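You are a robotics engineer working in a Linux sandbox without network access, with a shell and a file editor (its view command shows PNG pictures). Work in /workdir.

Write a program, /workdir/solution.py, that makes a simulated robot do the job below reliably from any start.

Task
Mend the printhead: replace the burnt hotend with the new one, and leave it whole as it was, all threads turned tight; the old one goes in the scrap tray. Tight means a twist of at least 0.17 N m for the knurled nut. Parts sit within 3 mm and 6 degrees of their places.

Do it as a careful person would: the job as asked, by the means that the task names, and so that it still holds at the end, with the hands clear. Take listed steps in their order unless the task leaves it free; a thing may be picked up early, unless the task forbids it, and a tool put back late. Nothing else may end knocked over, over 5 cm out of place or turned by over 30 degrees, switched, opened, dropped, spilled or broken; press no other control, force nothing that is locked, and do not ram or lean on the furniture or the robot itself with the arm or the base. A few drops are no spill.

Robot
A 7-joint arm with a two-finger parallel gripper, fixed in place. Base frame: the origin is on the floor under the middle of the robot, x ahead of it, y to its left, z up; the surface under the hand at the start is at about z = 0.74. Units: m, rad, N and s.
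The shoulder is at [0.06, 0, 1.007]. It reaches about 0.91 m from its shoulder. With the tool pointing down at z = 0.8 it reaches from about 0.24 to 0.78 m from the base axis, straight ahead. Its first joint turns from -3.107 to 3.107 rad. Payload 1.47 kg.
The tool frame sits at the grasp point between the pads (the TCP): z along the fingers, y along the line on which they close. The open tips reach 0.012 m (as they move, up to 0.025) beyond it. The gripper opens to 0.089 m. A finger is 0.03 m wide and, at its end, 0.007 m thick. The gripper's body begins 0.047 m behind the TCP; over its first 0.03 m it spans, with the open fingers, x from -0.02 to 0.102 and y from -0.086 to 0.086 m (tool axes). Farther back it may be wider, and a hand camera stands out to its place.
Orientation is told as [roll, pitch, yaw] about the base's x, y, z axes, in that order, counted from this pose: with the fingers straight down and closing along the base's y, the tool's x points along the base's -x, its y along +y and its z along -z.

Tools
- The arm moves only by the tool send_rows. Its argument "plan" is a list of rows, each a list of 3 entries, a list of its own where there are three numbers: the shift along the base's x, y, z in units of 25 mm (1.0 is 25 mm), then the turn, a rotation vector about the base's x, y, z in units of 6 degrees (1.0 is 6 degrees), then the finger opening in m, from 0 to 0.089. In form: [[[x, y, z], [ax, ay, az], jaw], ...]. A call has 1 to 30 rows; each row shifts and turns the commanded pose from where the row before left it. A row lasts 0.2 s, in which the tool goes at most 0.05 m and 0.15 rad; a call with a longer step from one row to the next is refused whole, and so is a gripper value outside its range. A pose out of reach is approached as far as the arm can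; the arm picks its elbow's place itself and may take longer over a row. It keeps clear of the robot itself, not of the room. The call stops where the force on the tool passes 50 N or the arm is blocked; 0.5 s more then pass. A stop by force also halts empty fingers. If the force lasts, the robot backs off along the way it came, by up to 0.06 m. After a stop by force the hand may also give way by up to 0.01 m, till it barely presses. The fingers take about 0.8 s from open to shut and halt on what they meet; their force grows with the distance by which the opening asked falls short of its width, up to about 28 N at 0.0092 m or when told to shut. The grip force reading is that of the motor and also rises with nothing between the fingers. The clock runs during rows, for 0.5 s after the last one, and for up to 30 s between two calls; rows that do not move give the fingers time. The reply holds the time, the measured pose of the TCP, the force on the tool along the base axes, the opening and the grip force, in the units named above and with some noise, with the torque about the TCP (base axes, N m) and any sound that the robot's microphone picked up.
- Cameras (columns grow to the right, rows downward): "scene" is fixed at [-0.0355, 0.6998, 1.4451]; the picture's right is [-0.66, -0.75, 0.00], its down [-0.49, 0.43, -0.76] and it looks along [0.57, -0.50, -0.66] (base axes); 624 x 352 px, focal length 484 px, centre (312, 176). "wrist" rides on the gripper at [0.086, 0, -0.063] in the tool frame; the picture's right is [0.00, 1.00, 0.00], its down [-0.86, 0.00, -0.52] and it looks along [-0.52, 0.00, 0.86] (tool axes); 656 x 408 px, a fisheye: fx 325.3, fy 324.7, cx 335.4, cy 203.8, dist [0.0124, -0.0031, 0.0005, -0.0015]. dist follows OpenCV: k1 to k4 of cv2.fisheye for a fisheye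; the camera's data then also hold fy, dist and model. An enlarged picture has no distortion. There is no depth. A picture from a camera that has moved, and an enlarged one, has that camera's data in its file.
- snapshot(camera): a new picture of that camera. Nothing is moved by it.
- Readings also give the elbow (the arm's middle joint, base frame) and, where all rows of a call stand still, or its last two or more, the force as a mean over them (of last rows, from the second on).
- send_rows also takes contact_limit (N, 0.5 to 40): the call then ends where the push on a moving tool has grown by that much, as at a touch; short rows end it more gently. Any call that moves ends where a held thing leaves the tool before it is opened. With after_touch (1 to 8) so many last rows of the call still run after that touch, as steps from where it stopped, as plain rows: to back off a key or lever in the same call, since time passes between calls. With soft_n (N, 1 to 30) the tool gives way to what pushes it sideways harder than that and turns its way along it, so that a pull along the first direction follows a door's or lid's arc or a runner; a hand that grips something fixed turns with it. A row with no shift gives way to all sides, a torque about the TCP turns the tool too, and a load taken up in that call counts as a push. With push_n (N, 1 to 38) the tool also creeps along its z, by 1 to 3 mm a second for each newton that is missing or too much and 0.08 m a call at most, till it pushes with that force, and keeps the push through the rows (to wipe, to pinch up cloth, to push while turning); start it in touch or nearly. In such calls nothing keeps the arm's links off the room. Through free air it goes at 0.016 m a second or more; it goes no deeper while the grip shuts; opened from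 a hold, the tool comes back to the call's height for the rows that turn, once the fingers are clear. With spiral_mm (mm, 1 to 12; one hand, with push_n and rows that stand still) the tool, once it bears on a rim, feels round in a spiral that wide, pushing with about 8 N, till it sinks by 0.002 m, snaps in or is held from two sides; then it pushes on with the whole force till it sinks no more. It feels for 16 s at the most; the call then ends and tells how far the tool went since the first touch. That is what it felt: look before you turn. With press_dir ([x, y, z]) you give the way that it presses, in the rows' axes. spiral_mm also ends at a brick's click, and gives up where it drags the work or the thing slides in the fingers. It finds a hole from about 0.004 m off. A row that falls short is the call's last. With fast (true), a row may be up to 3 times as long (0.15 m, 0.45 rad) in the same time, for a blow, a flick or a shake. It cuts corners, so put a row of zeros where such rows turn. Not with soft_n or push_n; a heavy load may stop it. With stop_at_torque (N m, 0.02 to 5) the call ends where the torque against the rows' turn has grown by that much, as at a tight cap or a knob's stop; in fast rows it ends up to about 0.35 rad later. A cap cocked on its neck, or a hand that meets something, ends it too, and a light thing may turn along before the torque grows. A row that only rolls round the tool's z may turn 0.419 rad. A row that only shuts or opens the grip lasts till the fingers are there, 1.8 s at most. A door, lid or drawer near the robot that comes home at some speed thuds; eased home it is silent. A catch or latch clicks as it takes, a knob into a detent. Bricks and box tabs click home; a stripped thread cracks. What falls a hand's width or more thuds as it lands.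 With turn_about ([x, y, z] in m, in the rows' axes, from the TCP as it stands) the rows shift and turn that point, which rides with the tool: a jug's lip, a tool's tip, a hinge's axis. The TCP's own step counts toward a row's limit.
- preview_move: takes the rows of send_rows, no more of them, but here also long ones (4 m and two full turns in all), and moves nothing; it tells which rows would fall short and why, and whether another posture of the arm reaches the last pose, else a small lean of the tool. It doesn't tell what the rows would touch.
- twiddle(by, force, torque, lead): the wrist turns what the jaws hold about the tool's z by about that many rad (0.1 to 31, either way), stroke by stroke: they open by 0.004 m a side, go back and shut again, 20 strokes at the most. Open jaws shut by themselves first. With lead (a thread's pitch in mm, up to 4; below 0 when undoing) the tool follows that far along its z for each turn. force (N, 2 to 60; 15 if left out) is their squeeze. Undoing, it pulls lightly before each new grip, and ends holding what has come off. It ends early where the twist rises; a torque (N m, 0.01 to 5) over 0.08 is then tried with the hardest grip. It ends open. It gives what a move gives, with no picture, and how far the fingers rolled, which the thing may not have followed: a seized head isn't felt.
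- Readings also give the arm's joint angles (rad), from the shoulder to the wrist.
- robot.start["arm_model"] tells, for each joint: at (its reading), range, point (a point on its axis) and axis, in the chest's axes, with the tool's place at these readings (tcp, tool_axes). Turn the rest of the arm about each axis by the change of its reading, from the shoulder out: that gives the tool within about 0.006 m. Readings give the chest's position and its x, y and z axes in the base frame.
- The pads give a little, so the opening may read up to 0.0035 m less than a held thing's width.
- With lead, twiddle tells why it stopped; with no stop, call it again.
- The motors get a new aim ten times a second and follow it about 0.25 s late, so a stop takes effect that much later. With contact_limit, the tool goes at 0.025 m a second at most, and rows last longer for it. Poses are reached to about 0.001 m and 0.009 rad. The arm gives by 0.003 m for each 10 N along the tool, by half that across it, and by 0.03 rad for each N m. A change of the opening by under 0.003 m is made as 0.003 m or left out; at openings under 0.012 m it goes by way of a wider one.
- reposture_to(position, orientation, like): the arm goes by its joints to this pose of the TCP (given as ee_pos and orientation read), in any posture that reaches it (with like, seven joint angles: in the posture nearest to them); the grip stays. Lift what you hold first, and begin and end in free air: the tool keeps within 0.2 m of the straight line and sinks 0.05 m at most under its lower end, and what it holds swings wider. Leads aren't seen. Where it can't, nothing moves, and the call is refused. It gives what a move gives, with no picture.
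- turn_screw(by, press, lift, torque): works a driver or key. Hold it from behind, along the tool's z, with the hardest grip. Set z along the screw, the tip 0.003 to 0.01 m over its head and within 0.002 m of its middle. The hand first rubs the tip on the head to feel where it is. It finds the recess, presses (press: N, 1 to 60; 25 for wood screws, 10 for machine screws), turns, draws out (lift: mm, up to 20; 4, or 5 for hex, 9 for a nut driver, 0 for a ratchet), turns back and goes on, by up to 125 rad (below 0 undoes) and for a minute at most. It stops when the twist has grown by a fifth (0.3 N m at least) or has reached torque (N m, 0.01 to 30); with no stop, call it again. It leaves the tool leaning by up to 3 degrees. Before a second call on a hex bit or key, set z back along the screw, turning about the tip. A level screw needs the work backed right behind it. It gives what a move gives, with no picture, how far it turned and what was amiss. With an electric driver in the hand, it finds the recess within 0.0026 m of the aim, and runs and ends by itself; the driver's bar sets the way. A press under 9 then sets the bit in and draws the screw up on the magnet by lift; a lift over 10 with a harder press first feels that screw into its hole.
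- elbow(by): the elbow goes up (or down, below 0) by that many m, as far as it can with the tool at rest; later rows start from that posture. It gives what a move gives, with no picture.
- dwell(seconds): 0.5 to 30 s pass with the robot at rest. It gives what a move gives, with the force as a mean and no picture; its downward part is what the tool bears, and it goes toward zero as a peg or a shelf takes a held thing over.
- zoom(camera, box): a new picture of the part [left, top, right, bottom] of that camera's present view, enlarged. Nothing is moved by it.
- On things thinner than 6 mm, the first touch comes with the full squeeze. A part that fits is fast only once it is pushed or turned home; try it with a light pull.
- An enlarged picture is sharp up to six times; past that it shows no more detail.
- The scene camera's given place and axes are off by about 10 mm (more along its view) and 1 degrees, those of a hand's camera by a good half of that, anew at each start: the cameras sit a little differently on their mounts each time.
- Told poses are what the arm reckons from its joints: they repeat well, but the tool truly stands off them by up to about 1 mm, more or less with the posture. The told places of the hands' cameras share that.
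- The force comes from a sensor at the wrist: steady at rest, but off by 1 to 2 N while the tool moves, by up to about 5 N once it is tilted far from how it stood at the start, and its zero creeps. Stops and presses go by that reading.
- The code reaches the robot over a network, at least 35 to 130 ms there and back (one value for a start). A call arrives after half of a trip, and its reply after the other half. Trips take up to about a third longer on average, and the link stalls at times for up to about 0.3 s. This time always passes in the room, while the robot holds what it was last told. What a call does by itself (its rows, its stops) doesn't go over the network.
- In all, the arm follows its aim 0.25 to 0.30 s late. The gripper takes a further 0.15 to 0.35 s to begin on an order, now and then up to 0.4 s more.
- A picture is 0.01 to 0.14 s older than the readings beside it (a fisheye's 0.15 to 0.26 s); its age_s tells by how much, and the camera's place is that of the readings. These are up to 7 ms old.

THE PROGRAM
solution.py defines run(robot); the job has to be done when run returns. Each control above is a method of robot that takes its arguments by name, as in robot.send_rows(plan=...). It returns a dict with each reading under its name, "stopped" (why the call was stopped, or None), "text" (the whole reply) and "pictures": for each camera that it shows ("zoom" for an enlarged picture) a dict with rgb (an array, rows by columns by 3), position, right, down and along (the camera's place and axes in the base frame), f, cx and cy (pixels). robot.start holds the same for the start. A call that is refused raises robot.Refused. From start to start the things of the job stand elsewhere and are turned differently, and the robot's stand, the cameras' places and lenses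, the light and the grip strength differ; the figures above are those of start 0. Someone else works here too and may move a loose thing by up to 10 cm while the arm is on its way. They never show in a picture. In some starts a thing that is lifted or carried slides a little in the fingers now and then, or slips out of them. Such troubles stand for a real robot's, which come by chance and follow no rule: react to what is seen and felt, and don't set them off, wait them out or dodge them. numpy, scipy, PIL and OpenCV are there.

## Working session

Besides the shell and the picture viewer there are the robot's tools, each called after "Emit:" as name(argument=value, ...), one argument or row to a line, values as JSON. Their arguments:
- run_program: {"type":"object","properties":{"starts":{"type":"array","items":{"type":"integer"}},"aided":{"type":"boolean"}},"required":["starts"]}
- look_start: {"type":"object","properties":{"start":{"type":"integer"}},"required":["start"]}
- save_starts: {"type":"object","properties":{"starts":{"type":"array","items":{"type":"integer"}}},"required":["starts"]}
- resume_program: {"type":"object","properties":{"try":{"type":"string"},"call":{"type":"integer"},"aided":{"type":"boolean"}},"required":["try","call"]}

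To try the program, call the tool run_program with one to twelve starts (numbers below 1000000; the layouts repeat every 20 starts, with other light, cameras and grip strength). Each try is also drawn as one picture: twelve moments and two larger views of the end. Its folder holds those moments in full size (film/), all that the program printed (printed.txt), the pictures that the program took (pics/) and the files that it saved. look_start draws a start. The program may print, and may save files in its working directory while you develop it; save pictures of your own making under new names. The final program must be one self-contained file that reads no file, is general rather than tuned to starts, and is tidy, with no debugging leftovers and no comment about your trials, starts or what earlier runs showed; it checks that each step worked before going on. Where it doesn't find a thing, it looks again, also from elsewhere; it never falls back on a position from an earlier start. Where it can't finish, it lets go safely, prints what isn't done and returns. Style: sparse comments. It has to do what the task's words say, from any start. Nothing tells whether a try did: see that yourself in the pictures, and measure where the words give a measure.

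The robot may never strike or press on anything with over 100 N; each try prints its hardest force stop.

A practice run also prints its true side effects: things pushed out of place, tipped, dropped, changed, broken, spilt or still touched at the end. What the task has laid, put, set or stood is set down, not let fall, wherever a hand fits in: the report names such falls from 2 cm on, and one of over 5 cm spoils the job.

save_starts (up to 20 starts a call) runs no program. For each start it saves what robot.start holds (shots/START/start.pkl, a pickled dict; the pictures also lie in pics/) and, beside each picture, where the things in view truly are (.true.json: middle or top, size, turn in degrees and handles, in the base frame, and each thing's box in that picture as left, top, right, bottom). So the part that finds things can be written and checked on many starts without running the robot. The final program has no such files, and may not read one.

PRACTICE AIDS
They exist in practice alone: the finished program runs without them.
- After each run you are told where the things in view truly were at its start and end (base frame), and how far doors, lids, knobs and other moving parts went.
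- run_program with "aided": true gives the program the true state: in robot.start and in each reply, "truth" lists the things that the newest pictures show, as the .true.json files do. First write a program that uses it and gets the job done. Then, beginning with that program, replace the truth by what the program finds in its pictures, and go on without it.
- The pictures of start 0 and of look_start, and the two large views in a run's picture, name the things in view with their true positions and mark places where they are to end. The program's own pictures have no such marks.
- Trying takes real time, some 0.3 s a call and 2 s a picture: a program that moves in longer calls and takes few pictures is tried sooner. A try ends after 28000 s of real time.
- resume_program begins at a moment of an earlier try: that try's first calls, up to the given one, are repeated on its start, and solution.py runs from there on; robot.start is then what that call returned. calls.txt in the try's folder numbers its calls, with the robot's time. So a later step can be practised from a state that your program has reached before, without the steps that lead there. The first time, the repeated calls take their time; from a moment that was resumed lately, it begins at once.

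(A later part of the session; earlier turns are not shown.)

```bash
cd /workdir && sed -n 1070,1500p solution.py
```

```text
ON_STUD = (0.2 * MM, 0.2 * MM, 3 * MM, 0.003, 0.003, 0.001)
IN_HAND = (4 * MM, 0.6 * MM, 3 * MM, 0.005, 0.06, 0.01)
NUT_IN_HAND = (0.2 * MM, 0.3 * MM, 3 * MM, 0.001, 0.001, 0.001)
SEATED = (3 * MM, 3 * MM, 3 * MM, 0.05, 0.05, 0.05)
CRADLED = (3 * MM, 3 * MM, 3 * MM, 0.02, 0.3, 0.05)
NEARLY = (MM, MM, MM, 0.01, 0.01, 0.01)
SURE, PLAIN, CERTAIN = 0.5, 0.6, 0.7
HOVER, ROOMY = 35 * MM, 15 * MM
THREAD, PITCH, BLOCK_DIAGONAL = 6.2 * MM, MM, 25 * MM
SNUG, TIGHT, LEAST_TIGHT = 0.16, 0.28, 0.21
LOOKOUTS = ((0.08, -0.04, 0), (-0.08, -0.04, -180), (0, -0.1, -90), (0.12, -0.1, -150), (-0.12, -0.1, -30))
NUDGES = np.array([(0, 0, 0), (0, 0, 0), (0, 1, 0), (0, -1, 0), (1, 0, 0), (-1, 0, 0)]) * MM


class Job:
    def __init__(self, robot):
        self.robot, self.arm = robot, Arm(robot)
        self.nuts, self.cover, self.fan, self.clamp, self.burnt, self.new, self.tray = make_things()
        self.fixture = Thing("fixture", fixture_shape(), 1)
        self.things = [self.fixture, *self.nuts, self.cover, self.fan, self.clamp, self.burnt, self.new, self.tray]
        self.bench = self.held = self.grip = self.in_hand = None
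        self.tried_places, self.bumps, self.setbacks, self.jolted = [], [], 0, False

    def persist(self, step, *args):
        """Begins a step again after a setback, with less liking for the grip that was used."""
        self.bumps, self.setbacks = [], 0
        while self.setbacks < 8:
            try:
                if self.held and self.held not in args:
                    self.park()
                return step(*args)
            except (Setback, self.robot.Refused, ValueError) as setback:
                reason = setback
                self.setbacks += 1
                if self.grip:
                    self.grip.cost += 10
        raise Unfinished(reason)

    def bodies(self, *but):
        return [(t.shape, t.pose) for t in self.things if t.pose and t is not self.held and t not in but]

    def loose(self, place, within):
        """The things that lie about that place and are not on the fixture."""
        return [t for t in self.things if t.pose and t is not self.held and not self.on_fixture(t.pose.p)
                and np.linalg.norm(t.pose.p - place) < t.shape.radius + within]

    def on_fixture(self, place):
        return np.hypot(*self.fixture.pose.inv(place)[:2]) < 0.05

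    def load(self):
        return [(self.held.shape, self.arm.pose * self.in_hand)] if self.held else []

    def seat(self, thing):
        return self.fixture.pose * thing.seat

    def over(self, x, y, z, yaw):
        return self.fixture.pose * hand(x, y, z, yaw * DEG)

    # Moving

    def fits(self, tool, opening, heights, margin=4 * MM):
        """Whether the hand can stand there with that opening."""
        opening = round(opening, 3)
        return (self.arm.reaches(tool) and self.bench.headroom(heights, tool(finger_points(opening))) > 0.5 * MM
                and self.bench.headroom(heights, hand_points(tool, opening)) > margin)

    def travel(self, goal, opening=None):
        """Up, across and down to the goal, as low as the things on the way allow."""
        arm = self.arm
        opening = arm.jaw if self.held or opening is None else opening
        if arm.askew > 0.8:
            arm.call("elbow", by=0.15)
            self.check_hold()
        if arm.askew > 1.5 and not leans_far(arm.aim):
            with suppress(self.robot.Refused):
                self.swing_to(self.over(0, -0.12, 0.32, -90))
        widths = {round(w, 3) for w in (arm.width, arm.width if self.held else opening)}
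        points = [finger_points(w) for w in widths]
        if self.held:
            points.append(self.in_hand(box_points(self.held.shape)))
        points, heights = np.concatenate(points), grow(self.bench.heights(self.bodies()), 6 * MM)
        way = [arm.aim] + arm.line(Pose((*goal.p[:2], arm.aim.p[2]), goal.R), 0.015)
        gaps = [self.bench.headroom(heights, np.r_[tool(points), hand_points(tool, max(widths))]) for tool in way]
        need = arm.aim.p[2] - np.array(gaps) + 8 * MM
        ramp = np.linspace(arm.aim.p[2], goal.p[2], len(way))
        if self.held:
            ramp[1:-1] = ramp.min()
        need = np.maximum(need, ramp)
        k = np.arange(len(way))
        need = (need - 0.012 * (np.abs(k[:, None] - k) - 1).clip(0)).max(1)
        went = need[0] < arm.aim.p[2] + MM or arm.lift(need[0] - arm.aim.p[2])
        arm.jaw = opening
        went = went and arm.follow([tool.raised(z - tool.p[2]) for tool, z in zip(way, need)][1:], hold=1)
        if went and arm.aim.p[2] > goal.p[2] + MM:
            went = arm.move(goal, 0.01, hold=1, contact_limit=8)
        if np.linalg.norm(arm.pose.p - arm.aim.p) > 1.5 * MM:
            arm.aim = arm.pose
        self.check_hold()
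        if not went:
            raise Blocked(f"the arm was stopped on its way: {arm.stopped or 'out of reach'}")

    # Finding

    def look(self, point=None, radius=None):
        """A hand picture, enlarged about the point if one is given."""
        view = self.arm.snapshot() if point is None else self.arm.zoom(point, radius)
        view.blind += self.load()
        return view

    def find_printhead(self):
        shape = printhead_shape([*self.nuts, self.cover, self.clamp])
        places = grid(0.85, 6 * MM) + (0, 0, TABLE)
        places = places[np.abs(np.hypot(places[:, 0], places[:, 1]) - 0.55) < 0.3]

        def candidates(view):
            found = hunt(view, shape, places, np.arange(24) * 15 * DEG)[:1]
            # Of its two like sides, the nozzle's is the one toward the robot.
            return [(score, pose if pose.R[:, 1] @ pose.p > 0 else pose.turned(PI)) for score, pose in found]

        def lookouts():
            seen = [c for pic in self.robot.start["pictures"].values() for c in candidates(View(pic))]
            for _, pose in sorted(seen, key=lambda c: -c[0]):
                yield pose * hand(-0.02, -0.12, 0.29)
            for angle in np.array((30, 60, 0, -30, -60, 90)) * DEG:
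                yield at(yaw=angle) * hand(0.42, 0, TABLE + 0.33, -PI / 2)

        for tool in lookouts():
            try:
                self.swing_to(tool)
            except self.robot.Refused:
                continue
            for score, pose in candidates(self.arm.snapshot()):
                if score > 0.12:
                    self.fixture.pose = pose
                    return shape
        raise Unfinished("the printhead was not found")

    def swing_to(self, tool):
        """Goes to a high pose with the elbow up, which leaves the wrist free to turn."""
        arm = self.arm
        if arm.aim.p[2] < TABLE + 0.32:
            arm.lift(TABLE + 0.32 - arm.aim.p[2], 0.03)
        arm.call("reposture_to", position=tool.p.tolist(), orientation=[0, 0, float(heading(tool))],
                 like=[float(azimuth(tool.p)), 0, 0, 1.9, 0, 1.4, float(wrist_angle(tool))])
        arm.aim = tool
        arm.move(tool, hold=1)

    def get_bearings(self):
        """Finds the fixture, the hand camera's true place, the tray, the new hotend and the free mat."""
        arm, shape = self.arm, self.find_printhead()
        surveys = []
        for x, y, yaw in LOOKOUTS[:2]:
            arm.move(self.over(x, y, 0.27, yaw), 0.03, hold=2)
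            surveys.append(arm.snapshot())
        arm.mount.cast = np.mean([view.mat_colour[:2] for view in surveys], 0) - MAT_CHROMA
        self.bench = Bench(self.fixture.pose, surveys, [(shape, self.fixture.pose)])
        views = []
        for x, y, yaw in ((0, 0, -180), (0, -0.02, -90), (0.03, -0.04, 0), (-0.02, 0.01, 0)):
            self.travel(self.over(x, y, 0.14, yaw))
            views.append(arm.zoom(self.fixture.pose((0, 0, 0.03)), 0.1))
        support, self.fixture.pose = fit_mount(views, shape, self.fixture.pose)
        if support < 0.7:
            raise Setback("the printhead could not be made out from close by")
        for part in (*self.nuts, self.cover, self.fan, self.clamp, self.burnt):
            part.pose = self.seat(part)
        bench, free = self.bench, self.bench.relief(self.bodies()) == 0
        for thing in (self.tray, self.new):
            places = bench.cells[::2, ::2][(free & (bench.off_mat < thing.shape.radius))[::2, ::2]] + thing.resting().p
            found = [f for view in surveys for f in hunt(view, thing.shape, places, thing.yaws)]
            thing.pose = max([(0.05, None), *found], key=lambda f: f[0])[1]
            thing.last = self.fixture.pose
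        self.bench = Bench(self.fixture.pose, surveys, self.bodies())

    def sight(self, thing, guess, reach=10 * MM):
        """The thing's pose from a close picture, or None if it is not about there."""
        shape, others = thing.shape, self.bodies(thing)
        view = self.look(guess(shape.middle), max(0.07, shape.radius + 0.025))
        turns = (0,) if thing in self.nuts and abs(guess.R[2, 2]) > 0.9 else np.arange(-9, 10, 3) * DEG
        shifts = grid(30 * MM, 1.2 * MM) if thing is self.tray else grid(reach, 0.8 * MM)
        pose, _ = best_shift(view, shape, [guess.turned(a) for a in turns], shifts, others)
        pose = slide([view], shape, pose, others)
        return pose if view.support(shape, refine([view], shape, pose, NEARLY, others), others) > PLAIN else None

    def best_grip(self, thing, pose, *without):
        """The cheapest grip with room to open and to shut; only as a last resort may the hand brush the leaflet."""
        tiers = [(extra, self.bench.heights(self.bodies(thing, *without), give), margin) for extra, give, margin in
                 ((0, 0, ROOMY), (20, 0, 4 * MM), (150, 4 * MM, 4 * MM), (250, 9 * MM, 4 * MM))]
        costs = {grip: grip.cost + 45 * sum(cdist(grip.tips(pose), tips).min() < 8 * MM for tips in self.bumps)
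                 for grip in thing.grips if grip.suits(pose)}
        options = [(cost + extra, grip, room) for grip, cost in costs.items() for extra, *room in tiers]
        return next((grip for _, grip, room in sorted(options, key=lambda o: o[0])
                     if all(self.fits(grip.tool(pose), w, *room) for w in (grip.opening, grip.width - 3 * MM))), None)

    def inspect(self, thing, guess):
        """Goes over the guessed place and looks. True if the thing is there."""
        thing.pose, grip = guess, self.best_grip(thing, guess)
        try:
            if grip:
                self.grip = grip
                self.travel(grip.tool(guess, HOVER), grip.opening)
            else:
                self.travel(self.lookout(guess.p, 0.13))
        except (Blocked, self.robot.Refused):
            thing.lose(guess)
            raise
        thing.lose(guess)
        thing.pose = self.sight(thing, guess)
        if thing.pose:
            thing.searched.clear()
        return thing.pose is not None

    def lookout(self, point, height, turn=0.0):
        """A pose from which the hand camera shows that point."""
        for back in sorted(np.arange(-0.1, 0.3, 0.02), key=abs):
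            tool = at(*point[:2], 0, azimuth(point)) * hand(-back, 0, TABLE + height, turn - PI / 2)
            if self.arm.reaches(tool):
                break
        return tool.raised(max(0, 0.02 - self.bench.headroom(self.bench.leaflet + TABLE, hand_points(tool, 0.089))))

    def locate(self, thing):
        """Leaves the hand over the thing, its pose fresh. Looks further afield if it has gone."""
        if thing.pose and self.inspect(thing, thing.pose):
            return
        doubtful = [(0, None)]
        for place in self.leads(thing):
            with suppress(Blocked):
                support, pose = self.recognise(thing, place)
                if support < CERTAIN:
                    doubtful.append((support, pose))
                elif self.inspect(thing, pose):
                    return
        support, pose = max(doubtful, key=lambda fit: fit[0])
        if support < SURE or not self.inspect(thing, pose):
            raise Setback(f"the {thing.name} was not found")

    def leads(self, thing):
        """From one lookout after another, the two likeliest places that have not been searched lately."""
        bench, last = self.bench, thing.last(thing.shape.middle)
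        tops = bench.cells + (bench.relief(self.bodies(), STUD_LENGTH) + 8 * MM)[..., None] * Z

        def distance(place):
            return np.linalg.norm((tops - place)[..., :2], axis=2)

        hunch = 0.4 * np.exp(-distance(last) / 0.04) + 0.2 * np.exp(-distance(self.fixture.pose.p) / 0.04)
        within = (bench.off_mat < thing.shape.radius) & (bench.leaflet == 0) & (np.abs(distance(0) - 0.56) < 0.28)
        tools = [self.lookout(last, 0.22)] + [self.over(x, y, 0.27, yaw) for x, y, yaw in LOOKOUTS]
        for tool in filter(self.arm.reaches, tools):
            self.travel(tool, 0.089)
            clues = ndimage.gaussian_filter(self.clues(thing, tops) * within, thing.shape.radius / 2.5 / CELL)
            for _ in range(2):
                scores = (hunch + clues * np.exp(-distance(last) / (0.15 + 0.1 * len(thing.searched)))) * within
                for place in thing.searched:
                    scores[distance(place) < 0.035] = 0
                thing.searched.append(tops.reshape(-1, 3)[scores.argmax()])
                yield thing.searched[-1]

    def clues(self, thing, tops):
        """For each cell, whether a new picture shows the thing's colour there, plus whether something lies there."""
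        bench, view, bodies, colour = self.bench, self.look(), self.bodies(), thing.shape.colour
        alike = view.silhouette([(shape, pose) for shape, pose in bodies if colour in shape.spots])
        own = view.sample(view.colours[colour] * ~alike, view.project(tops))
        return own + (bench.seen(view, bodies)[1] & (bench.bare | bench.clutter))

    def recognise(self, thing, place):
        """The support and the pose of the thing, however it lies, from two pictures of that place."""
        views = []
        for turn in (-0.7, 0.7):
            self.travel(self.lookout(place, max(0.14, place[2] - TABLE + 0.11), turn))
            views.append(self.look(place, max(0.08, thing.shape.radius + 0.035)))
        seats = [self.seat(thing).raised(THREAD * (thing in self.nuts))] if thing.seat else []

        def among(others, height=None, ups=thing.ups):
            floor = TABLE - grow(-self.bench.relief(others, STUD_LENGTH).clip(height or 0, height), 4 * MM)
            return identify(views, thing, place, lambda p: p[..., 2] - self.bench.read(floor, p), ups, others, seats)

        missing = self.recheck(views, place)
        support, pose = among(self.bodies())
        if thing.perch and support < CERTAIN and self.on_fixture(place):
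            support, pose = max((support, pose), among(self.bodies(), *thing.perch), key=lambda fit: fit[0])
        if missing and support < CERTAIN:
            # They may have been knocked away, not just covered.
            without = among(self.bodies(*missing))
            if without[0] > CERTAIN:
                support, pose = without
                for neighbour in missing:
                    neighbour.lose(neighbour.pose)
        for view in views:
            self.bench.update(view, self.bodies() + [(thing.shape, pose)] * int(support > SURE))
        return support, pose and min(thing.twins(pose), key=lambda twin: np.linalg.norm(twin.to(thing.last)[3:]))

    def recheck(self, views, place):
        """Corrects the poses of the loose things about that place; tells which parts among them do not show."""
        missing = []
        for thing in self.loose(place, 0.05):
            shape, others = thing.shape, self.bodies(thing)
            pose, _ = best_shift(views[0], shape, [thing.pose], grid(10 * MM, MM), others)
            pose = slide(views, shape, pose, others)
            if max(view.support(shape, pose, others) for view in views) > PLAIN:
                thing.pose = pose
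            elif thing is not self.tray:
                missing.append(thing)
        return missing

    # Taking hold

    def approach(self, thing):
        """Brings the open fingers round the thing."""
        arm = self.arm
        self.locate(thing)
        grip = self.best_grip(thing, thing.pose)
        if not grip:
            self.make_room(thing)
            raise Setback(f"the fingers had no room at the {thing.name}")
        goal, self.grip = grip.tool(thing.pose), grip
        if np.abs(arm.aim.to(goal)[3:]).max() > 0.2 or abs(arm.jaw - grip.opening) > MM:
            self.travel(grip.tool(thing.pose, HOVER), grip.opening)
        arm.move(grip.tool(thing.pose, HOVER - 8 * MM))
        if not arm.move(goal, 5 * MM, hold=1, contact_limit=6):
            self.misgrip(thing, f"the fingers met something at the {thing.name}")
        pose = self.sight(thing, thing.pose, 4 * MM)
        if pose and grip.edge_on:
            pose = thing.pose
        if not pose or np.linalg.norm(pose.p - thing.pose.p) > 2.5 * MM:
            raise Setback(f"the {thing.name} has moved")
        thing.pose = pose
        arm.settle(grip.tool(pose))

    def make_room(self, thing):
        """Lays a part that is in the fingers' way elsewhere, or else moves the thing itself."""
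        for other in self.loose(thing.pose.p, 0.06):
            if self.best_grip(thing, thing.pose, other) and self.best_grip(other, other.pose):
                self.tried_places.append(other.pose.p)
                self.pick(other)
                return self.park()
        self.draw_out(thing)

    def draw_out(self, thing):
        """Draws a hemmed-in thing into the open, with the shut fingertips on its top."""
        arm, bench, pose = self.arm, self.bench, thing.pose
        heights, body = bench.heights(self.bodies(thing)), pose(thing.shape.outside)
        top = np.array((*pose(thing.shape.middle)[:2], body[:, 2].max() + MM))

        def hindrance(shift):
            way = np.concatenate([body + shift * k for k in (0.3, 0.6, 1, 1.4)])
            return np.sum((bench.read(heights, way) > way[:, 2] + 3 * MM) | (bench.read(bench.off_mat, way) > 0))

        shifts = sorted((np.array((*xy, 0)) for r in (0.025, 0.05) for xy in circle(r, n=12)), key=hindrance)
        for shift in (s for s in shifts[:12] if self.best_grip(thing, pose.shifted(s))):
            for ahead, lean, yaw in product((0, 6 * MM), (0, 15 * DEG, -15 * DEG), np.arange(12) * 30 * DEG):
                start = hand(*top + ahead * shift / np.linalg.norm(shift), yaw, lean) * at(z=-tip_reach(0))
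                if self.fits(start, 0, heights) and self.fits(start.shifted(shift), 0, heights):
                    self.travel(start.raised(0.015), 0.0)
                    thing.lose(pose.shifted(shift))
                    arm.lift(TABLE - top[2] - 0.012, 2 * MM, contact_limit=2)
                    arm.move(arm.aim.shifted(shift), 3 * MM, push_n=3)
                    arm.aim = arm.pose
                    arm.lift(HOVER)
                    return

    def misgrip(self, thing, reason):
        """Backs away, so that the thing is looked at anew, and notes where the fingers were sent."""
        self.bumps.append(self.grip.tips(thing.pose))
        self.arm.set_jaw(self.grip.opening)
        self.arm.move(self.grip.tool(thing.pose, HOVER), 0.01)
        thing.lose(thing.pose)
        raise Setback(reason)

    def roll_over(self, hotend):
        """Tips a hotend off the edge of its block and grips it again; the fingers stay round it, or it rolls away."""
        arm, pose, level = self.arm, hotend.pose, self.arm.aim
        heights = self.bench.heights(self.bodies(hotend))
        for height, side in product((MM, 6 * MM), (1, -1)):
            tool = (pose * Pose(R=rot(y=side * 18 * DEG)) * pose.inv * level).raised(height)
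            if self.fits(tool, self.grip.opening, heights):
                for goal, opening in ((tool, self.grip.opening), (level, 0)):
                    arm.move(goal, MM, hold=1, contact_limit=8)
                    arm.set_jaw(opening)
                return

    def pick(self, thing):
        arm = self.arm
        self.approach(thing)
        arm.set_jaw(0)
        if thing.rolls and self.grip.width + 3 * MM < arm.width < BLOCK_DIAGONAL:
            self.roll_over(thing)
        if abs(arm.width - self.grip.width) > 3 * MM:
            self.misgrip(thing, f"the {thing.name} was not gripped well")
        self.bumps = []
        x, _, z = arm.pose.inv(thing.pose.p)
        self.held, self.in_hand = thing, Pose((x, self.grip.pose.inv.p[1], z), self.grip.pose.inv.R)
        arm.lift(6 * MM, 2 * MM)
        self.check_hold()

    def fetch(self, part):
        """Takes the part as its seat needs it, after laying it out anew as often as that takes."""
        for _ in range(7):
            if self.held:
                self.park()
            self.pick(part)
            if self.grip.use == "seat" and self.grip.squared(part.pose).tilt < 4 * DEG:
                return
        raise Setback(f"the {part.name} could not be taken the right way up")

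    def check_hold(self):
        thing = self.held
        if thing and ("left the tool" in self.arm.stopped or self.arm.width < self.grip.width - 4 * MM):
            self.held, self.tried_places, self.jolted = None, [], True
            thing.lose(self.arm.pose * self.in_hand)
            raise Setback(f"the {thing.name} slipped out of the fingers")

    def regard(self):
        """Measures how the held thing sits in the fingers."""
        shape, guess = self.held.shape, self.arm.pose * self.in_hand
        view = self.arm.zoom(guess(shape.middle), max(0.06, shape.radius + 0.015))
        tool, pivot = view.tool, at(z=18 * MM)
        tilts, shifts, spread = range(-12, 13, 3), grid(7 * MM, 0.7 * MM)[:, (0, 2, 1)], IN_HAND
        if self.held in self.nuts:
            # A nut is too small to tell its distance, so it is taken to slide straight down.
            tilts, shifts, spread = (0,), shifts[shifts[:, 0] == 0], NUT_IN_HAND
        poses = [tool * pivot * Pose(R=rot(y=a * DEG)) * pivot.inv * self.in_hand for a in tilts]
        pose, _ = best_shift(view, shape, poses, shifts @ tool.R.T, self.bodies())
        pose = refine([view], shape, pose, spread, self.bodies(), tool.R)
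        if view.support(shape, pose, self.bodies()) > SURE:
            self.in_hand = tool.inv * pose
        return view

    # Putting down

    def touch_down(self, goal, beyond, force=2.5):
        """Lowers the held thing till it bears on something; tells how far above the goal that was."""
        arm = self.arm
```

```bash
cd /workdir && sed -n 1500,1840p solution.py
```

```text
        arm = self.arm
        arm.lift(goal.p[2] - beyond - arm.pose.p[2], MM, contact_limit=force)
        self.check_hold()
        return arm.pose.p[2] - goal.p[2]

    def let_go(self, pose):
        self.arm.set_jaw(self.grip.opening)
        self.held.pose, self.held, self.tried_places = pose, None, []
        self.arm.lift(HOVER, hold=1)

    def lay(self, target):
        goal = target * self.in_hand.inv
        self.arm.move(goal.raised(5 * MM), 4 * MM, contact_limit=5)
        self.check_hold()
        # With a spare grip, it is not known how the thing hangs.
        if self.touch_down(goal, 8 * MM) > (4 if self.grip.use == "seat" else 12) * MM:
            raise Setback(f"something is in the way of the {self.held.name}")
        self.let_go(self.held.levelled(target) if self.grip.use == "turn" else target)

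    def bare_places(self, reserved, turns):
        """Poses of the held thing on the bare mat and off the reserved bodies, the handiest first."""
        thing, bench, home = self.held, self.bench, self.fixture.pose
        room = bench.room(self.bodies() + reserved)
        cells = bench.cells[::4, ::4][room[::4, ::4] > 0.02]
        far = np.linalg.norm(cells - home.p, axis=1) + sum(
            np.linalg.norm((cells - place)[:, :2], axis=1) < 0.04 for place in self.tried_places)
        fingers = self.in_hand.inv(finger_points(round(self.grip.opening, 3)))
        footprint = np.r_[box_points(thing.shape)[::3], fingers[::7]]
        poses = [at(yaw=home.yaw + turn * DEG) * thing.resting(self.grip.then) for turn in turns]
        gaps = np.array([bench.read(room, cells[:, None] + pose(footprint)).min(1) for pose in poses])
        costs = far + 10 * (0.02 - gaps).clip(0) + 0.1 * (np.array(turns) != 0)[:, None]
        free = gaps > 3 * MM
        return (poses[i].shifted(cells[k]) for i, k in np.argwhere(free)[np.argsort(costs[free], kind="stable")])

    def free_place(self):
        """A pose at which the held thing can be left and taken up again, if possible out of the way of later steps."""
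        thing, coarse, fine = self.held, (0, 180, 90, -90, 45, -45, 135, -135), range(0, 360, 10)
        hands = [(finger_shape(round(t.grips[0].opening, 3)), t.grips[0].tool(t.pose))
                 for t in self.things if t.grips and t.pose and t is not thing]
        whole = [(t.shape, self.seat(t)) for t in (self.clamp, self.cover, *self.nuts)]
        rest = thing.levelled(thing.resting(self.grip.then))
        onward = [grip for grip in thing.grips if grip.use != "move" and grip.suits(rest)]
        tiers = (hands, whole, coarse, ROOMY), ([], [], fine, ROOMY), ([], [], fine, 5 * MM)
        for reserved, mounted, turns, margin in tiers:
            heights = self.bench.heights(self.bodies() + mounted)
            for pose in self.bare_places(reserved, turns):
                if self.fits(pose * self.in_hand.inv, self.grip.opening, heights, margin) and any(
                        self.fits(grip.tool(thing.levelled(pose)), grip.opening, heights, margin) for grip in onward):
                    return pose
        raise Unfinished(f"there is no room for the {thing.name}")

    def park(self):
        thing = self.held
        for _ in range(4):
            target = self.free_place()
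            self.tried_places.append(target.p)
            self.travel((target * self.in_hand.inv).raised(0.03))
            if self.grip.use == "seat":
                self.regard()
            self.bench.update(self.look(), self.bodies())
            if self.bench.read(self.bench.room(self.bodies()), target(box_points(thing.shape))).min() > 0:
                return self.lay(target)
        raise Setback(f"no bare place was found for the {thing.name}")

    def scrap(self):
        """Lays the held hotend in the tray, as near to its middle as the arm reaches."""
        tray, thing = self.tray, self.held
        if not tray.pose:
            self.locate(tray)
        heights = self.bench.heights(self.bodies())
        options = [(np.linalg.norm(shift) + 0.003 * abs(wrist_angle(pose * self.in_hand.inv)), pose)
                   for shift in grid(0.025, 0.005) for yaw in np.arange(24) * 15 * DEG
                   for pose in [tray.pose * at(*shift[:2], 4 * MM, yaw) * thing.resting()]]
        walls = grow(heights, 6 * MM)
        for _, target in sorted(options, key=lambda o: o[0]):
            goal = target * self.in_hand.inv
            if self.bench.headroom(walls, target(box_points(thing.shape))) > -MM and self.fits(
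                    goal, self.grip.opening, walls - MM):
                self.travel(goal.raised(0.035))
                self.regard()
                seen = self.sight(tray, tray.pose)
                if not seen or np.linalg.norm(seen.p - tray.pose.p) > 6 * MM:
                    raise Setback("the scrap tray has moved")
                return self.lay(target)
        self.park()
        raise Setback("the scrap tray is out of reach")

    def put_in(self):
        """Lowers the held part into its seat, a nut onto the start of its thread, and lets go."""
        arm, thing = self.arm, self.held
        heights = self.bench.heights(self.bodies())
        seats = thing.twins(self.seat(thing).raised(THREAD * (thing in self.nuts)))
        target = next((s for s in seats if self.fits(s * self.in_hand.inv, self.grip.opening, heights)), None)
        if not target:
            raise Setback(f"the {thing.name} cannot be put in as it is held")
        self.travel((target * self.in_hand.inv).raised(thing.entry + 8 * MM))
        for attempt in range(6):
            seat = self.as_seen(self.regard(), self.clamp if thing is self.fan else self.fixture) * target
            gap = (self.tuck_in if thing is self.fan else self.lower_in)(seat, attempt)
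            if gap < 1.5 * MM:
                return self.let_go(target)
            arm.lift(thing.entry + 4 * MM - gap, 3 * MM)
            self.check_hold()
        raise Setback(f"the {thing.name} did not go in")

    def as_seen(self, view, base):
        """The small shift and turn by which this picture shows the base off its known pose."""
        others = self.bodies(base) + self.load()
        pose = slide([view], base.shape, base.pose, others)
        return pose * base.pose.inv if view.support(base.shape, pose, others) > SURE else Pose()

    def lower_in(self, seat, attempt):
        """Straight down; tells how far above the seat the part came to rest."""
        arm, thing = self.arm, self.held
        goal = seat * self.in_hand.inv
        above = goal.shifted(seat.R @ NUDGES[attempt]).raised(thing.entry + 3 * MM)
        arm.move(above, 4 * MM)
        arm.settle(above)
        if self.touch_down(goal, 3 * MM, 4) > 1.5 * MM and thing is not self.new:
            arm.call("send_rows", plan=[[[0, 0, 0], [0, 0, 0], 0.0]] * 3, push_n=8, spiral_mm=2)
            self.check_hold()
        return arm.pose.p[2] - goal.p[2]

    def tuck_in(self, seat, attempt):
        """One corner first, against the two walls there, then level; tells the gap that is left."""
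        arm, tool = self.arm, self.in_hand.inv
        corner = (seat * at(yaw=PI / 4 + attempt * PI / 2)).R[:, 0]
        tilted = Pose(seat.p, rot(*np.cross((0, 0, 5 * DEG), corner)) @ seat.R)
        start, goal = tilted.shifted(-2.2 * MM * corner) * tool, seat * tool
        arm.move(start.raised(self.held.entry + 4 * MM), 4 * MM)
        self.touch_down(start, MM)
        arm.move(arm.aim.shifted(4.4 * MM * corner), MM)
        arm.move(goal.shifted(2 * MM * corner).raised(MM), 0.7 * MM, contact_limit=12)
        arm.move(goal.raised(arm.aim.p[2] - goal.p[2]), MM)
        return self.touch_down(goal, 3 * MM, 4)

    # Threads

    def nut_height(self, nut):
        """How far above its seat the nut is on its stud, or None if it is not there."""
        seat, others = self.seat(nut), self.bodies(nut)
        view = self.arm.zoom(seat((0, 0, 0.01)), 0.06)
        shifts = np.array([(x, y, z) for x, y, _ in grid(0.5 * MM, 0.5 * MM) for z in np.arange(-1, 13, 0.4) * MM])
        pose, _ = best_shift(view, nut.shape, [seat], shifts, others)
        pose = refine([view], nut.shape, pose, ON_STUD, others)
        if view.support(nut.shape, pose, others) > SURE:
            nut.pose = seat.raised(pose.p[2] - seat.p[2])
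            return pose.p[2] - seat.p[2]
        return None

    def arc(self, nut):
        """The headings between which the hand has room to turn the nut, in the tightening direction."""
        heights, arcs = self.bench.heights(self.bodies(nut)), []
        for side in (-1, 1):
            yaws = azimuth(nut.pose.p) - PI - side * np.arange(2.5, 0.05, -0.1)
            tools = [hand(*self.seat(nut)(nut.grips[0].pose.p), yaw) for yaw in yaws]
            room = np.minimum.accumulate([self.bench.headroom(heights, hand_points(tool, 0.036)) for tool in tools])
            free = yaws[room > min(0.03, room[8] - MM)]
            arcs.append((len(free) + room[len(free) - 1] if room[8] > 0.01 else 0, free.max(), free.min()))
        score, first, last = max(arcs)
        if not score:
            raise Unfinished("the hand has no room to turn a nut")
        return first, last

    def round_nut(self, nut, yaw):
        return hand(*nut.pose(nut.grips[0].pose.p), yaw)

    def on_stud(self, nut):
        if not nut.pose:
            self.locate(nut)
        if np.linalg.norm(nut.pose.p - self.seat(nut).p) > 0.01:
            return False
        self.grip = nut.grips[0]
        self.travel(self.grip.tool(self.seat(nut), HOVER), self.grip.opening)
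        return self.nut_height(nut) is not None

    def stroke(self, nut, start, end, step, torque=None):
        """Grips the nut and turns it from one heading to the other. False if the torque was reached."""
        arm, way = self.arm, np.sign(start - end)
        goal = self.round_nut(nut, start)
        arm.set_jaw(self.grip.opening)
        arm.roll(wrap(heading(arm.aim) - start + way * 0.8) - way * 0.8)
        arm.settle(goal, 0.7 * MM)
        idle = arm.now["ft_torque"][2]
        arm.set_jaw(0)
        if abs(arm.width - self.grip.width) > 2 * MM:
            arm.set_jaw(self.grip.opening)
            raise Setback("a nut is not on its stud")
        arm.lift(-way * 1.3 * MM)
        limit = {"stop_at_torque": max(0.1, torque + idle - arm.now["ft_torque"][2])} if torque else {}
        went = arm.roll(start - end, step, **limit)
        if not went and "torque" not in arm.stopped:
            arm.set_jaw(self.grip.opening)
            raise Setback(f"the hand could not turn a nut: {arm.stopped}")
        turned = wrap(heading(arm.pose) - start + way * 0.8) - way * 0.8
        height = np.clip(nut.pose.p[2] - self.seat(nut).p[2] + turned / (2 * PI) * PITCH, 0, THREAD)
        nut.pose = self.seat(nut).raised(height)
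        return went

    def step_round(self, nut, yaw):
        goal = self.round_nut(nut, yaw)
        self.travel(goal.raised(0.02), self.grip.opening)
        if not self.arm.move(goal, 4 * MM, contact_limit=6):
            raise Setback("the fingers met something at a nut")

    def unscrew(self, nut):
        """Ends with the nut in the fingers."""
        arm, (first, last) = self.arm, self.arc(nut)
        self.step_round(nut, last)
        for count in range(1, 60):
            self.stroke(nut, last, first, 0.4)
            if nut.pose.p[2] - self.seat(nut).p[2] > THREAD - 1.5 * MM:
                self.held, self.in_hand = nut, arm.pose.inv * nut.pose.raised(MM)
                if arm.lift(4 * MM, MM, contact_limit=4):
                    self.in_hand = self.grip.pose.inv
                    return self.check_hold()
                self.held = None
            if count % 6 == 0:
                arm.set_jaw(self.grip.opening)
                self.nut_height(nut)
        arm.set_jaw(self.grip.opening)
        raise Setback("a nut did not come off")

    def tighten(self, nut):
        arm, (first, last) = self.arm, self.arc(nut)
        self.step_round(nut, first)
        torque = TIGHT
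        for count in range(1, 60):
            near = nut.pose.p[2] - self.seat(nut).p[2] < 1.2 * MM
            free = self.stroke(nut, first, last, 0.12 if near else 0.4, SNUG)
            tight = not free and not self.stroke(nut, first, first - 0.7, 0.03, torque)
            if near and not free:
                # A weak grip may slip below the torque asked for.
                torque = max(LEAST_TIGHT, torque - 0.02)
            if tight or count % 6 == 0:
                arm.set_jaw(self.grip.opening)
                height = self.nut_height(nut)
                if tight and height is not None and height < 1.5 * MM:
                    return
                if tight:
                    raise Setback("a nut jams before it is home")
        arm.set_jaw(self.grip.opening)
        raise Setback("a nut did not get tight")

    # Steps; each can be begun again after a setback

    def take_off(self, part):
        if not self.held:
            if part in self.nuts and self.on_stud(part):
                self.unscrew(part)
            else:
                self.pick(part)
        self.park()

    def discard(self, part):
        self.locate(self.tray)
        if not self.held:
            self.locate(part)
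            # Even if it has fallen into the tray, it is set down properly where the hand fits in.
            if self.in_tray(part) and (self.setbacks > 2 or not self.best_grip(part, part.pose)):
                return
            self.fetch(part)
        self.scrap()
        self.locate(part)
        if not self.in_tray(part):
            raise Setback(f"the {part.name} is not in the tray")

    def in_tray(self, thing):
        return self.tray.pose and (np.abs(self.tray.pose.inv(thing.pose.p)[:2]) < (0.05, 0.04)).all()

    def mount(self, part):
        for _ in range(6):
            self.fetch(part)
            self.put_in()
            if self.sits_right(part):
                self.jolted &= part is not self.new
                return
        raise Setback(f"the {part.name} does not sit right")

    def sits_right(self, part):
        """The hotend's roll is measured too, as it can roll in its cradle when it is let go."""
        view, others = self.look(part.pose(part.shape.middle), 0.07), self.bodies(part)
        pose, _ = best_shift(view, part.shape, [part.pose], grid(1.5 * MM, 0.5 * MM), others)
        pose = refine([view], part.shape, pose, CRADLED if part.rolls else SEATED, others, pose.R)
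        miss = part.pose.to(pose)
        return (view.support(part.shape, pose, others) > SURE and np.linalg.norm(miss[:3]) < 2.5 * MM
                and np.linalg.norm(miss[3:]) < (3.6 if part.rolls else 4.5) * DEG
                and (part.rolls or pose.tilt < 1.8 * DEG))

    def hotend_disturbed(self):
        """Whether a part that has fallen since the hotend was fitted has knocked it askew."""
        if self.jolted:
            self.travel(self.over(0.036, -0.1, 0.08, 0), 0.089)
        return self.jolted and not self.sits_right(self.new)

    def screw_on(self, nut):
        if self.held or not self.on_stud(nut):
            self.fetch(nut)
            self.put_in()
            if self.nut_height(nut) is None:
                raise Setback("a nut did not stay on its stud")
        self.tighten(nut)

    def withdraw(self):
        """Sets down whatever is held and takes the hand away."""
        arm = self.arm
        with suppress(Setback, Unfinished):
            if self.held:
                self.park()
        if self.held:
            arm.lift(TABLE - arm.aim.p[2], 3 * MM, contact_limit=3)
        if self.grip:
            arm.set_jaw(max(arm.jaw, self.grip.opening))
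        arm.lift(max(0.0, TABLE + 0.22 - arm.aim.p[2]), 0.015)


def run(robot):
    job = Job(robot)
    opening = [(f"take off the {p.name}", job.take_off, p) for p in (job.cover, job.fan, job.clamp)]
    closing = [(f"fit the {p.name}", job.mount, p) for p in (job.new, job.clamp, job.fan, job.cover)]
    closing += [("check the hotend", job.hotend_disturbed)]
    steps = [("find the printhead", job.get_bearings)]
    steps += [(f"take off the {nut.name}", job.take_off, nut) for nut in job.nuts]
    steps += [*opening, ("put the burnt hotend in the scrap tray", job.discard, job.burnt), *closing]
    steps += [(f"screw the {nut.name} on tight", job.screw_on, nut) for nut in job.nuts]
    try:
        while steps:
            reopen = job.persist(*steps[0][1:])
            steps[:1] = opening + closing if reopen else []
        print("The hotend is replaced and both nuts are tight.")
    except Unfinished as trouble:
        print(f"Stopped: {trouble}. Not done: {'; '.join(step[0] for step in steps)}.")
    with suppress(robot.Refused):
        job.withdraw()
```

```bash
cd /workdir && cp solution.py final_v4.py && rm -rf src_v4 && cp -r src src_v4 && md5sum solution.py
```

```text
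a6a0d521c072603bfc9eaa7ea37c6de1  solution.py
```

Emit:
run_program(
  starts=[1042,1043,1044,1045,1046,1047,1048,1049,1050,1051],
  aided=false,
)

```text
start 1042: the program ran to its end; ended at 1014 s after 693 calls; force stops 0; side effects: none; picture: runs/073_start1042/film.png
truly, at the start (base frame, m): new hotend middle [0.365, 0.189, 0.751], turned -139.0 degrees; purple clamp middle [0.465, 0.22, 0.774], turned -90.0 degrees; black fan middle [0.465, 0.22, 0.793], turned -90.0 degrees; grey fan cover middle [0.465, 0.22, 0.798], turned -90.0 degrees; knurled nut middle [0.465, 0.253, 0.813], turned -90.0 degrees; knurled nut middle [0.465, 0.187, 0.813], turned -90.0 degrees; burnt hotend middle [0.458, 0.22, 0.769], turned -90.0 degrees; scrap tray top [0.412, 0.419, 0.744], turned -115.0 degrees; leaflet middle [0.69, 0.23, 0.873], turned -87.0 degrees
truly, at the end (base frame, m): new hotend middle [0.458, 0.22, 0.769], turned -90.0 degrees; purple clamp middle [0.465, 0.22, 0.774], turned -90.0 degrees; black fan middle [0.466, 0.22, 0.793], turned -90.0 degrees; grey fan cover middle [0.465, 0.219, 0.798], turned -90.0 degrees; knurled nut middle [0.465, 0.253, 0.813], turned -154.0 degrees; knurled nut middle [0.465, 0.187, 0.813], turned -141.0 degrees; burnt hotend middle [0.409, 0.422, 0.755], turned -39.0 degrees; scrap tray top [0.412, 0.419, 0.744], turned -115.0 degrees; leaflet middle [0.69, 0.23, 0.873], turned -87.0 degrees; scrap tray middle [0.412, 0.419, 0.753], turned -115.0 degrees
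The hotend is replaced and both nuts are tight.

start 1043: the program ran to its end; ended at 1201 s after 788 calls; force stops 0; side effects: none; picture: runs/073_start1043/film.png
truly, at the start (base frame, m): new hotend middle [0.13, 0.449, 0.751], turned -119.0 degrees; purple clamp middle [0.173, 0.555, 0.774], turned -45.0 degrees; black fan middle [0.173, 0.555, 0.793], turned -45.0 degrees; grey fan cover middle [0.173, 0.555, 0.798], turned -45.0 degrees; knurled nut middle [0.15, 0.578, 0.813], turned -45.0 degrees; knurled nut middle [0.196, 0.532, 0.813], turned -45.0 degrees; burnt hotend middle [0.168, 0.55, 0.769], turned -45.0 degrees; scrap tray top [-0.003, 0.741, 0.744], turned -31.0 degrees; leaflet middle [0.368, 0.624, 0.873], turned -51.0 degrees
truly, at the end (base frame, m): new hotend middle [0.167, 0.549, 0.769], turned -45.0 degrees; purple clamp middle [0.173, 0.556, 0.774], turned -45.0 degrees; black fan middle [0.173, 0.556, 0.793], turned -45.0 degrees; grey fan cover middle [0.173, 0.556, 0.798], turned -45.0 degrees; knurled nut middle [0.15, 0.578, 0.813], turned -109.0 degrees; knurled nut middle [0.196, 0.532, 0.813], turned -104.0 degrees; burnt hotend middle [0.0, 0.743, 0.755], turned 44.0 degrees; scrap tray top [-0.003, 0.741, 0.744], turned -31.0 degrees; leaflet middle [0.368, 0.624, 0.873], turned -51.0 degrees; scrap tray middle [-0.003, 0.741, 0.753], turned -31.0 degrees
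The hotend is replaced and both nuts are tight.

start 1044: the program ran to its end; ended at 1889 s after 835 calls; force stops 0; side effects: ph nut0 on the floor; picture: runs/073_start1044/film.png
truly, at the start (base frame, m): new hotend middle [0.235, 0.447, 0.751], turned 104.0 degrees; purple clamp middle [0.35, 0.52, 0.774], turned -45.0 degrees; black fan middle [0.35, 0.52, 0.793], turned -45.0 degrees; grey fan cover middle [0.35, 0.52, 0.798], turned -45.0 degrees; knurled nut middle [0.327, 0.543, 0.813], turned -45.0 degrees; knurled nut middle [0.373, 0.496, 0.813], turned -45.0 degrees; burnt hotend middle [0.345, 0.514, 0.769], turned -45.0 degrees; scrap tray top [0.209, 0.686, 0.744], turned -61.0 degrees
truly, at the end (base frame, m): new hotend middle [0.235, 0.447, 0.751], turned 104.0 degrees; purple clamp middle [0.35, 0.52, 0.774], turned -45.0 degrees; black fan middle [0.35, 0.52, 0.793], turned -45.0 degrees; grey fan cover middle [0.35, 0.52, 0.798], turned -45.0 degrees; knurled nut middle [0.276, 0.587, 0.747], turned -64.0 degrees; burnt hotend middle [0.345, 0.514, 0.769], turned -45.0 degrees; scrap tray top [0.209, 0.686, 0.744], turned -61.0 degrees; leaflet middle [0.462, 0.701, 0.873], turned -45.0 degrees; scrap tray middle [0.209, 0.686, 0.753], turned -61.0 degrees
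Stopped: the left nut was not found. Not done: take off the left nut; take off the fan cover; take off the fan; take off the clamp; put the burnt hotend in the scrap tray; fit the new hotend; fit the clamp; fit the fan; fit the fan cover; check the hotend; screw the right nut on tight; screw the left nut on tight.

start 1045: the program ran to its end; ended at 1144 s after 787 calls; force stops 0; side effects: none; picture: runs/073_start1045/film.png
truly, at the start (base frame, m): new hotend middle [0.044, 0.571, 0.751], turned -159.0 degrees; purple clamp middle [0.244, 0.484, 0.774], turned -45.0 degrees; black fan middle [0.244, 0.484, 0.793], turned -45.0 degrees; grey fan cover middle [0.244, 0.484, 0.798], turned -45.0 degrees; knurled nut middle [0.221, 0.508, 0.813], turned -45.0 degrees; knurled nut middle [0.267, 0.461, 0.813], turned -45.0 degrees; burnt hotend middle [0.239, 0.479, 0.769], turned -45.0 degrees; scrap tray top [0.099, 0.691, 0.744], turned -41.0 degrees
truly, at the end (base frame, m): new hotend middle [0.24, 0.479, 0.769], turned -45.0 degrees; purple clamp middle [0.244, 0.485, 0.774], turned -44.0 degrees; black fan middle [0.244, 0.486, 0.793], turned 46.0 degrees; grey fan cover middle [0.243, 0.485, 0.798], turned -45.0 degrees; knurled nut middle [0.221, 0.508, 0.813], turned -99.0 degrees; knurled nut middle [0.267, 0.461, 0.813], turned -96.0 degrees; burnt hotend middle [0.101, 0.695, 0.755], turned 34.0 degrees; scrap tray top [0.099, 0.691, 0.744], turned -41.0 degrees; leaflet middle [0.402, 0.639, 0.873], turned -46.0 degrees; scrap tray middle [0.099, 0.691, 0.753], turned -41.0 degrees
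The hotend is replaced and both nuts are tight.

start 1046: the program ran to its end; ended at 1354 s after 928 calls; force stops 0; side effects: none; picture: runs/073_start1046/film.png
truly, at the start (base frame, m): new hotend middle [0.258, -0.226, 0.751], turned 62.0 degrees; purple clamp middle [0.414, -0.244, 0.774], turned -135.0 degrees; black fan middle [0.414, -0.244, 0.793], turned -135.0 degrees; grey fan cover middle [0.414, -0.244, 0.798], turned -135.0 degrees; knurled nut middle [0.437, -0.221, 0.813], turned -135.0 degrees; knurled nut middle [0.39, -0.267, 0.813], turned -135.0 degrees; burnt hotend middle [0.408, -0.239, 0.769], turned -135.0 degrees; scrap tray top [0.548, -0.045, 0.744], turned -135.0 degrees; leaflet middle [0.489, -0.45, 0.873], turned -142.0 degrees; scrap tray middle [0.548, -0.045, 0.753], turned -135.0 degrees
truly, at the end (base frame, m): new hotend middle [0.409, -0.238, 0.769], turned -136.0 degrees; purple clamp middle [0.413, -0.244, 0.774], turned -135.0 degrees; black fan middle [0.413, -0.244, 0.793], turned -135.0 degrees; grey fan cover middle [0.414, -0.244, 0.798], turned -135.0 degrees; knurled nut middle [0.437, -0.221, 0.813], turned 175.0 degrees; knurled nut middle [0.39, -0.267, 0.813], turned -180.0 degrees; burnt hotend middle [0.547, -0.042, 0.755], turned -60.0 degrees; scrap tray top [0.548, -0.045, 0.744], turned -135.0 degrees; leaflet middle [0.489, -0.45, 0.873], turned -142.0 degrees; scrap tray middle [0.548, -0.045, 0.753], turned -135.0 degrees
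The hotend is replaced and both nuts are tight.

start 1047: the program ran to its end; ended at 1075 s after 717 calls; force stops 0; side effects: none; picture: runs/073_start1047/film.png
truly, at the start (base frame, m): new hotend middle [0.536, 0.035, 0.751], turned 45.0 degrees; purple clamp middle [0.465, 0.17, 0.774], turned -90.0 degrees; black fan middle [0.465, 0.17, 0.793], turned -90.0 degrees; grey fan cover middle [0.465, 0.17, 0.798], turned -90.0 degrees; knurled nut middle [0.465, 0.203, 0.813], turned -90.0 degrees; knurled nut middle [0.465, 0.137, 0.813], turned -90.0 degrees; burnt hotend middle [0.457, 0.17, 0.769], turned -90.0 degrees; scrap tray top [0.386, 0.324, 0.744], turned -113.0 degrees; scrap tray middle [0.386, 0.324, 0.753], turned -113.0 degrees; leaflet middle [0.684, 0.202, 0.873], turned -92.0 degrees
truly, at the end (base frame, m): new hotend middle [0.458, 0.17, 0.769], turned -90.0 degrees; purple clamp middle [0.465, 0.169, 0.774], turned -90.0 degrees; black fan middle [0.464, 0.17, 0.793], turned -90.0 degrees; grey fan cover middle [0.465, 0.17, 0.798], turned -90.0 degrees; knurled nut middle [0.465, 0.203, 0.813], turned -143.0 degrees; knurled nut middle [0.465, 0.137, 0.813], turned -135.0 degrees; burnt hotend middle [0.383, 0.326, 0.755], turned -38.0 degrees; scrap tray top [0.386, 0.324, 0.744], turned -113.0 degrees; leaflet middle [0.684, 0.202, 0.873], turned -92.0 degrees; scrap tray middle [0.386, 0.324, 0.753], turned -113.0 degrees
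The hotend is replaced and both nuts are tight.

start 1048: the program ran to its end; ended at 1073 s after 700 calls; force stops 0; side effects: none; picture: runs/073_start1048/film.png
truly, at the start (base frame, m): new hotend middle [0.464, 0.051, 0.751], turned 70.0 degrees; purple clamp middle [0.465, 0.27, 0.774], turned -90.0 degrees; grey fan cover middle [0.465, 0.27, 0.798], turned -90.0 degrees; knurled nut middle [0.465, 0.303, 0.813], turned -90.0 degrees; knurled nut middle [0.465, 0.237, 0.813], turned -90.0 degrees; burnt hotend middle [0.458, 0.27, 0.769], turned -90.0 degrees; scrap tray top [0.457, 0.416, 0.744], turned -55.0 degrees
truly, at the end (base frame, m): new hotend middle [0.457, 0.27, 0.769], turned -90.0 degrees; purple clamp middle [0.465, 0.27, 0.774], turned -90.0 degrees; black fan middle [0.464, 0.27, 0.793], turned -90.0 degrees; grey fan cover middle [0.465, 0.269, 0.798], turned -90.0 degrees; knurled nut middle [0.465, 0.303, 0.813], turned -151.0 degrees; knurled nut middle [0.465, 0.237, 0.813], turned -151.0 degrees; burnt hotend middle [0.46, 0.412, 0.755], turned -55.0 degrees; scrap tray top [0.457, 0.416, 0.744], turned -55.0 degrees; scrap tray middle [0.457, 0.416, 0.753], turned -55.0 degrees; leaflet middle [0.682, 0.301, 0.873], turned -92.0 degrees
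The hotend is replaced and both nuts are tight.

start 1049: the program ran to its end; ended at 1056 s after 685 calls; force stops 0; side effects: none; picture: runs/073_start1049/film.png
truly, at the start (base frame, m): new hotend middle [0.396, -0.003, 0.751], turned -103.0 degrees; purple clamp middle [0.465, 0.12, 0.774], turned -90.0 degrees; black fan middle [0.465, 0.12, 0.793], turned -90.0 degrees; grey fan cover middle [0.465, 0.12, 0.798], turned -90.0 degrees; knurled nut middle [0.465, 0.153, 0.813], turned -90.0 degrees; knurled nut middle [0.465, 0.087, 0.813], turned -90.0 degrees; burnt hotend middle [0.457, 0.12, 0.769], turned -90.0 degrees; scrap tray top [0.449, 0.291, 0.744], turned -109.0 degrees; scrap tray middle [0.449, 0.291, 0.753], turned -109.0 degrees; leaflet middle [0.687, 0.13, 0.873], turned -93.0 degrees
truly, at the end (base frame, m): new hotend middle [0.458, 0.12, 0.769], turned -90.0 degrees; purple clamp middle [0.465, 0.12, 0.774], turned -90.0 degrees; black fan middle [0.464, 0.121, 0.793], turned -90.0 degrees; grey fan cover middle [0.465, 0.12, 0.798], turned -90.0 degrees; knurled nut middle [0.465, 0.153, 0.813], turned -139.0 degrees; knurled nut middle [0.465, 0.087, 0.813], turned -130.0 degrees; burnt hotend middle [0.452, 0.291, 0.755], turned -34.0 degrees; scrap tray top [0.449, 0.291, 0.744], turned -109.0 degrees; leaflet middle [0.687, 0.13, 0.873], turned -93.0 degrees; scrap tray middle [0.449, 0.291, 0.753], turned -109.0 degrees
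The hotend is replaced and both nuts are tight.

start 1050: the program ran to its end; ended at 1204 s after 801 calls; force stops 0; side effects: none; picture: runs/073_start1050/film.png
truly, at the start (base frame, m): new hotend middle [0.347, 0.421, 0.751], turned -160.0 degrees; purple clamp middle [0.244, 0.484, 0.774], turned -45.0 degrees; black fan middle [0.244, 0.484, 0.793], turned -45.0 degrees; grey fan cover middle [0.244, 0.484, 0.798], turned -45.0 degrees; knurled nut middle [0.221, 0.508, 0.813], turned -45.0 degrees; knurled nut middle [0.267, 0.461, 0.813], turned -45.0 degrees; burnt hotend middle [0.239, 0.479, 0.769], turned -45.0 degrees; scrap tray top [0.104, 0.541, 0.744], turned -13.0 degrees; scrap tray middle [0.104, 0.541, 0.753], turned -13.0 degrees; leaflet middle [0.466, 0.558, 0.873], turned -52.0 degrees
truly, at the end (base frame, m): new hotend middle [0.239, 0.479, 0.769], turned -45.0 degrees; purple clamp middle [0.244, 0.485, 0.774], turned -45.0 degrees; black fan middle [0.244, 0.485, 0.793], turned -45.0 degrees; grey fan cover middle [0.244, 0.485, 0.798], turned -45.0 degrees; knurled nut middle [0.221, 0.508, 0.813], turned -104.0 degrees; knurled nut middle [0.267, 0.461, 0.813], turned -87.0 degrees; burnt hotend middle [0.101, 0.539, 0.755], turned -119.0 degrees; scrap tray top [0.104, 0.541, 0.744], turned -13.0 degrees; scrap tray middle [0.104, 0.541, 0.753], turned -13.0 degrees; leaflet middle [0.466, 0.558, 0.873], turned -52.0 degrees
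The hotend is replaced and both nuts are tight.

start 1051: the program ran to its end; ended at 1050 s after 765 calls; force stops 0; side effects: none; picture: runs/073_start1051/film.png
truly, at the start (base frame, m): new hotend middle [0.195, 0.355, 0.751], turned 51.0 degrees; purple clamp middle [0.209, 0.52, 0.774], turned -45.0 degrees; black fan middle [0.209, 0.52, 0.793], turned -45.0 degrees; grey fan cover middle [0.209, 0.52, 0.798], turned -45.0 degrees; knurled nut middle [0.185, 0.543, 0.813], turned -45.0 degrees; knurled nut middle [0.232, 0.496, 0.813], turned -45.0 degrees; burnt hotend middle [0.203, 0.514, 0.769], turned -45.0 degrees; scrap tray top [0.135, 0.762, 0.744], turned -26.0 degrees
truly, at the end (base frame, m): new hotend middle [0.204, 0.514, 0.769], turned -45.0 degrees; purple clamp middle [0.209, 0.52, 0.774], turned -45.0 degrees; black fan middle [0.209, 0.52, 0.793], turned -45.0 degrees; grey fan cover middle [0.208, 0.52, 0.798], turned -45.0 degrees; knurled nut middle [0.185, 0.543, 0.813], turned -37.0 degrees; knurled nut middle [0.232, 0.496, 0.813], turned -126.0 degrees; burnt hotend middle [0.141, 0.765, 0.755], turned -26.0 degrees; scrap tray top [0.135, 0.762, 0.744], turned -26.0 degrees; leaflet middle [0.381, 0.574, 0.873], turned -39.0 degrees; scrap tray middle [0.135, 0.762, 0.753], turned -26.0 degrees
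The hotend is replaced and both nuts are tight.
```

```bash
cd /workdir && md5sum solution.py final_v4.py; ls runs/073_start1044 runs/073_start1044/film; wc -l runs/073_start1044/calls.txt; head -5 runs/073_start1044/calls.txt | cut -c1-250
```

```text
a6a0d521c072603bfc9eaa7ea37c6de1  solution.py
a6a0d521c072603bfc9eaa7ea37c6de1  final_v4.py
runs/073_start1044:
calls.txt
film
film.png
pics
printed.txt
solution.py

runs/073_start1044/film:
00_0s.png
01_68s.png
02_114s.png
03_176s.png
04_273s.png
05_423s.png
06_666s.png
07_834s.png
08_1037s.png
09_1294s.png
10_1604s.png
11_1889s.png
835 runs/073_start1044/calls.txt
1 6.2 s reposture_to
2 7.2 s send_rows
3 7.3 s snapshot
4 11.4 s send_rows
5 11.5 s snapshot
```

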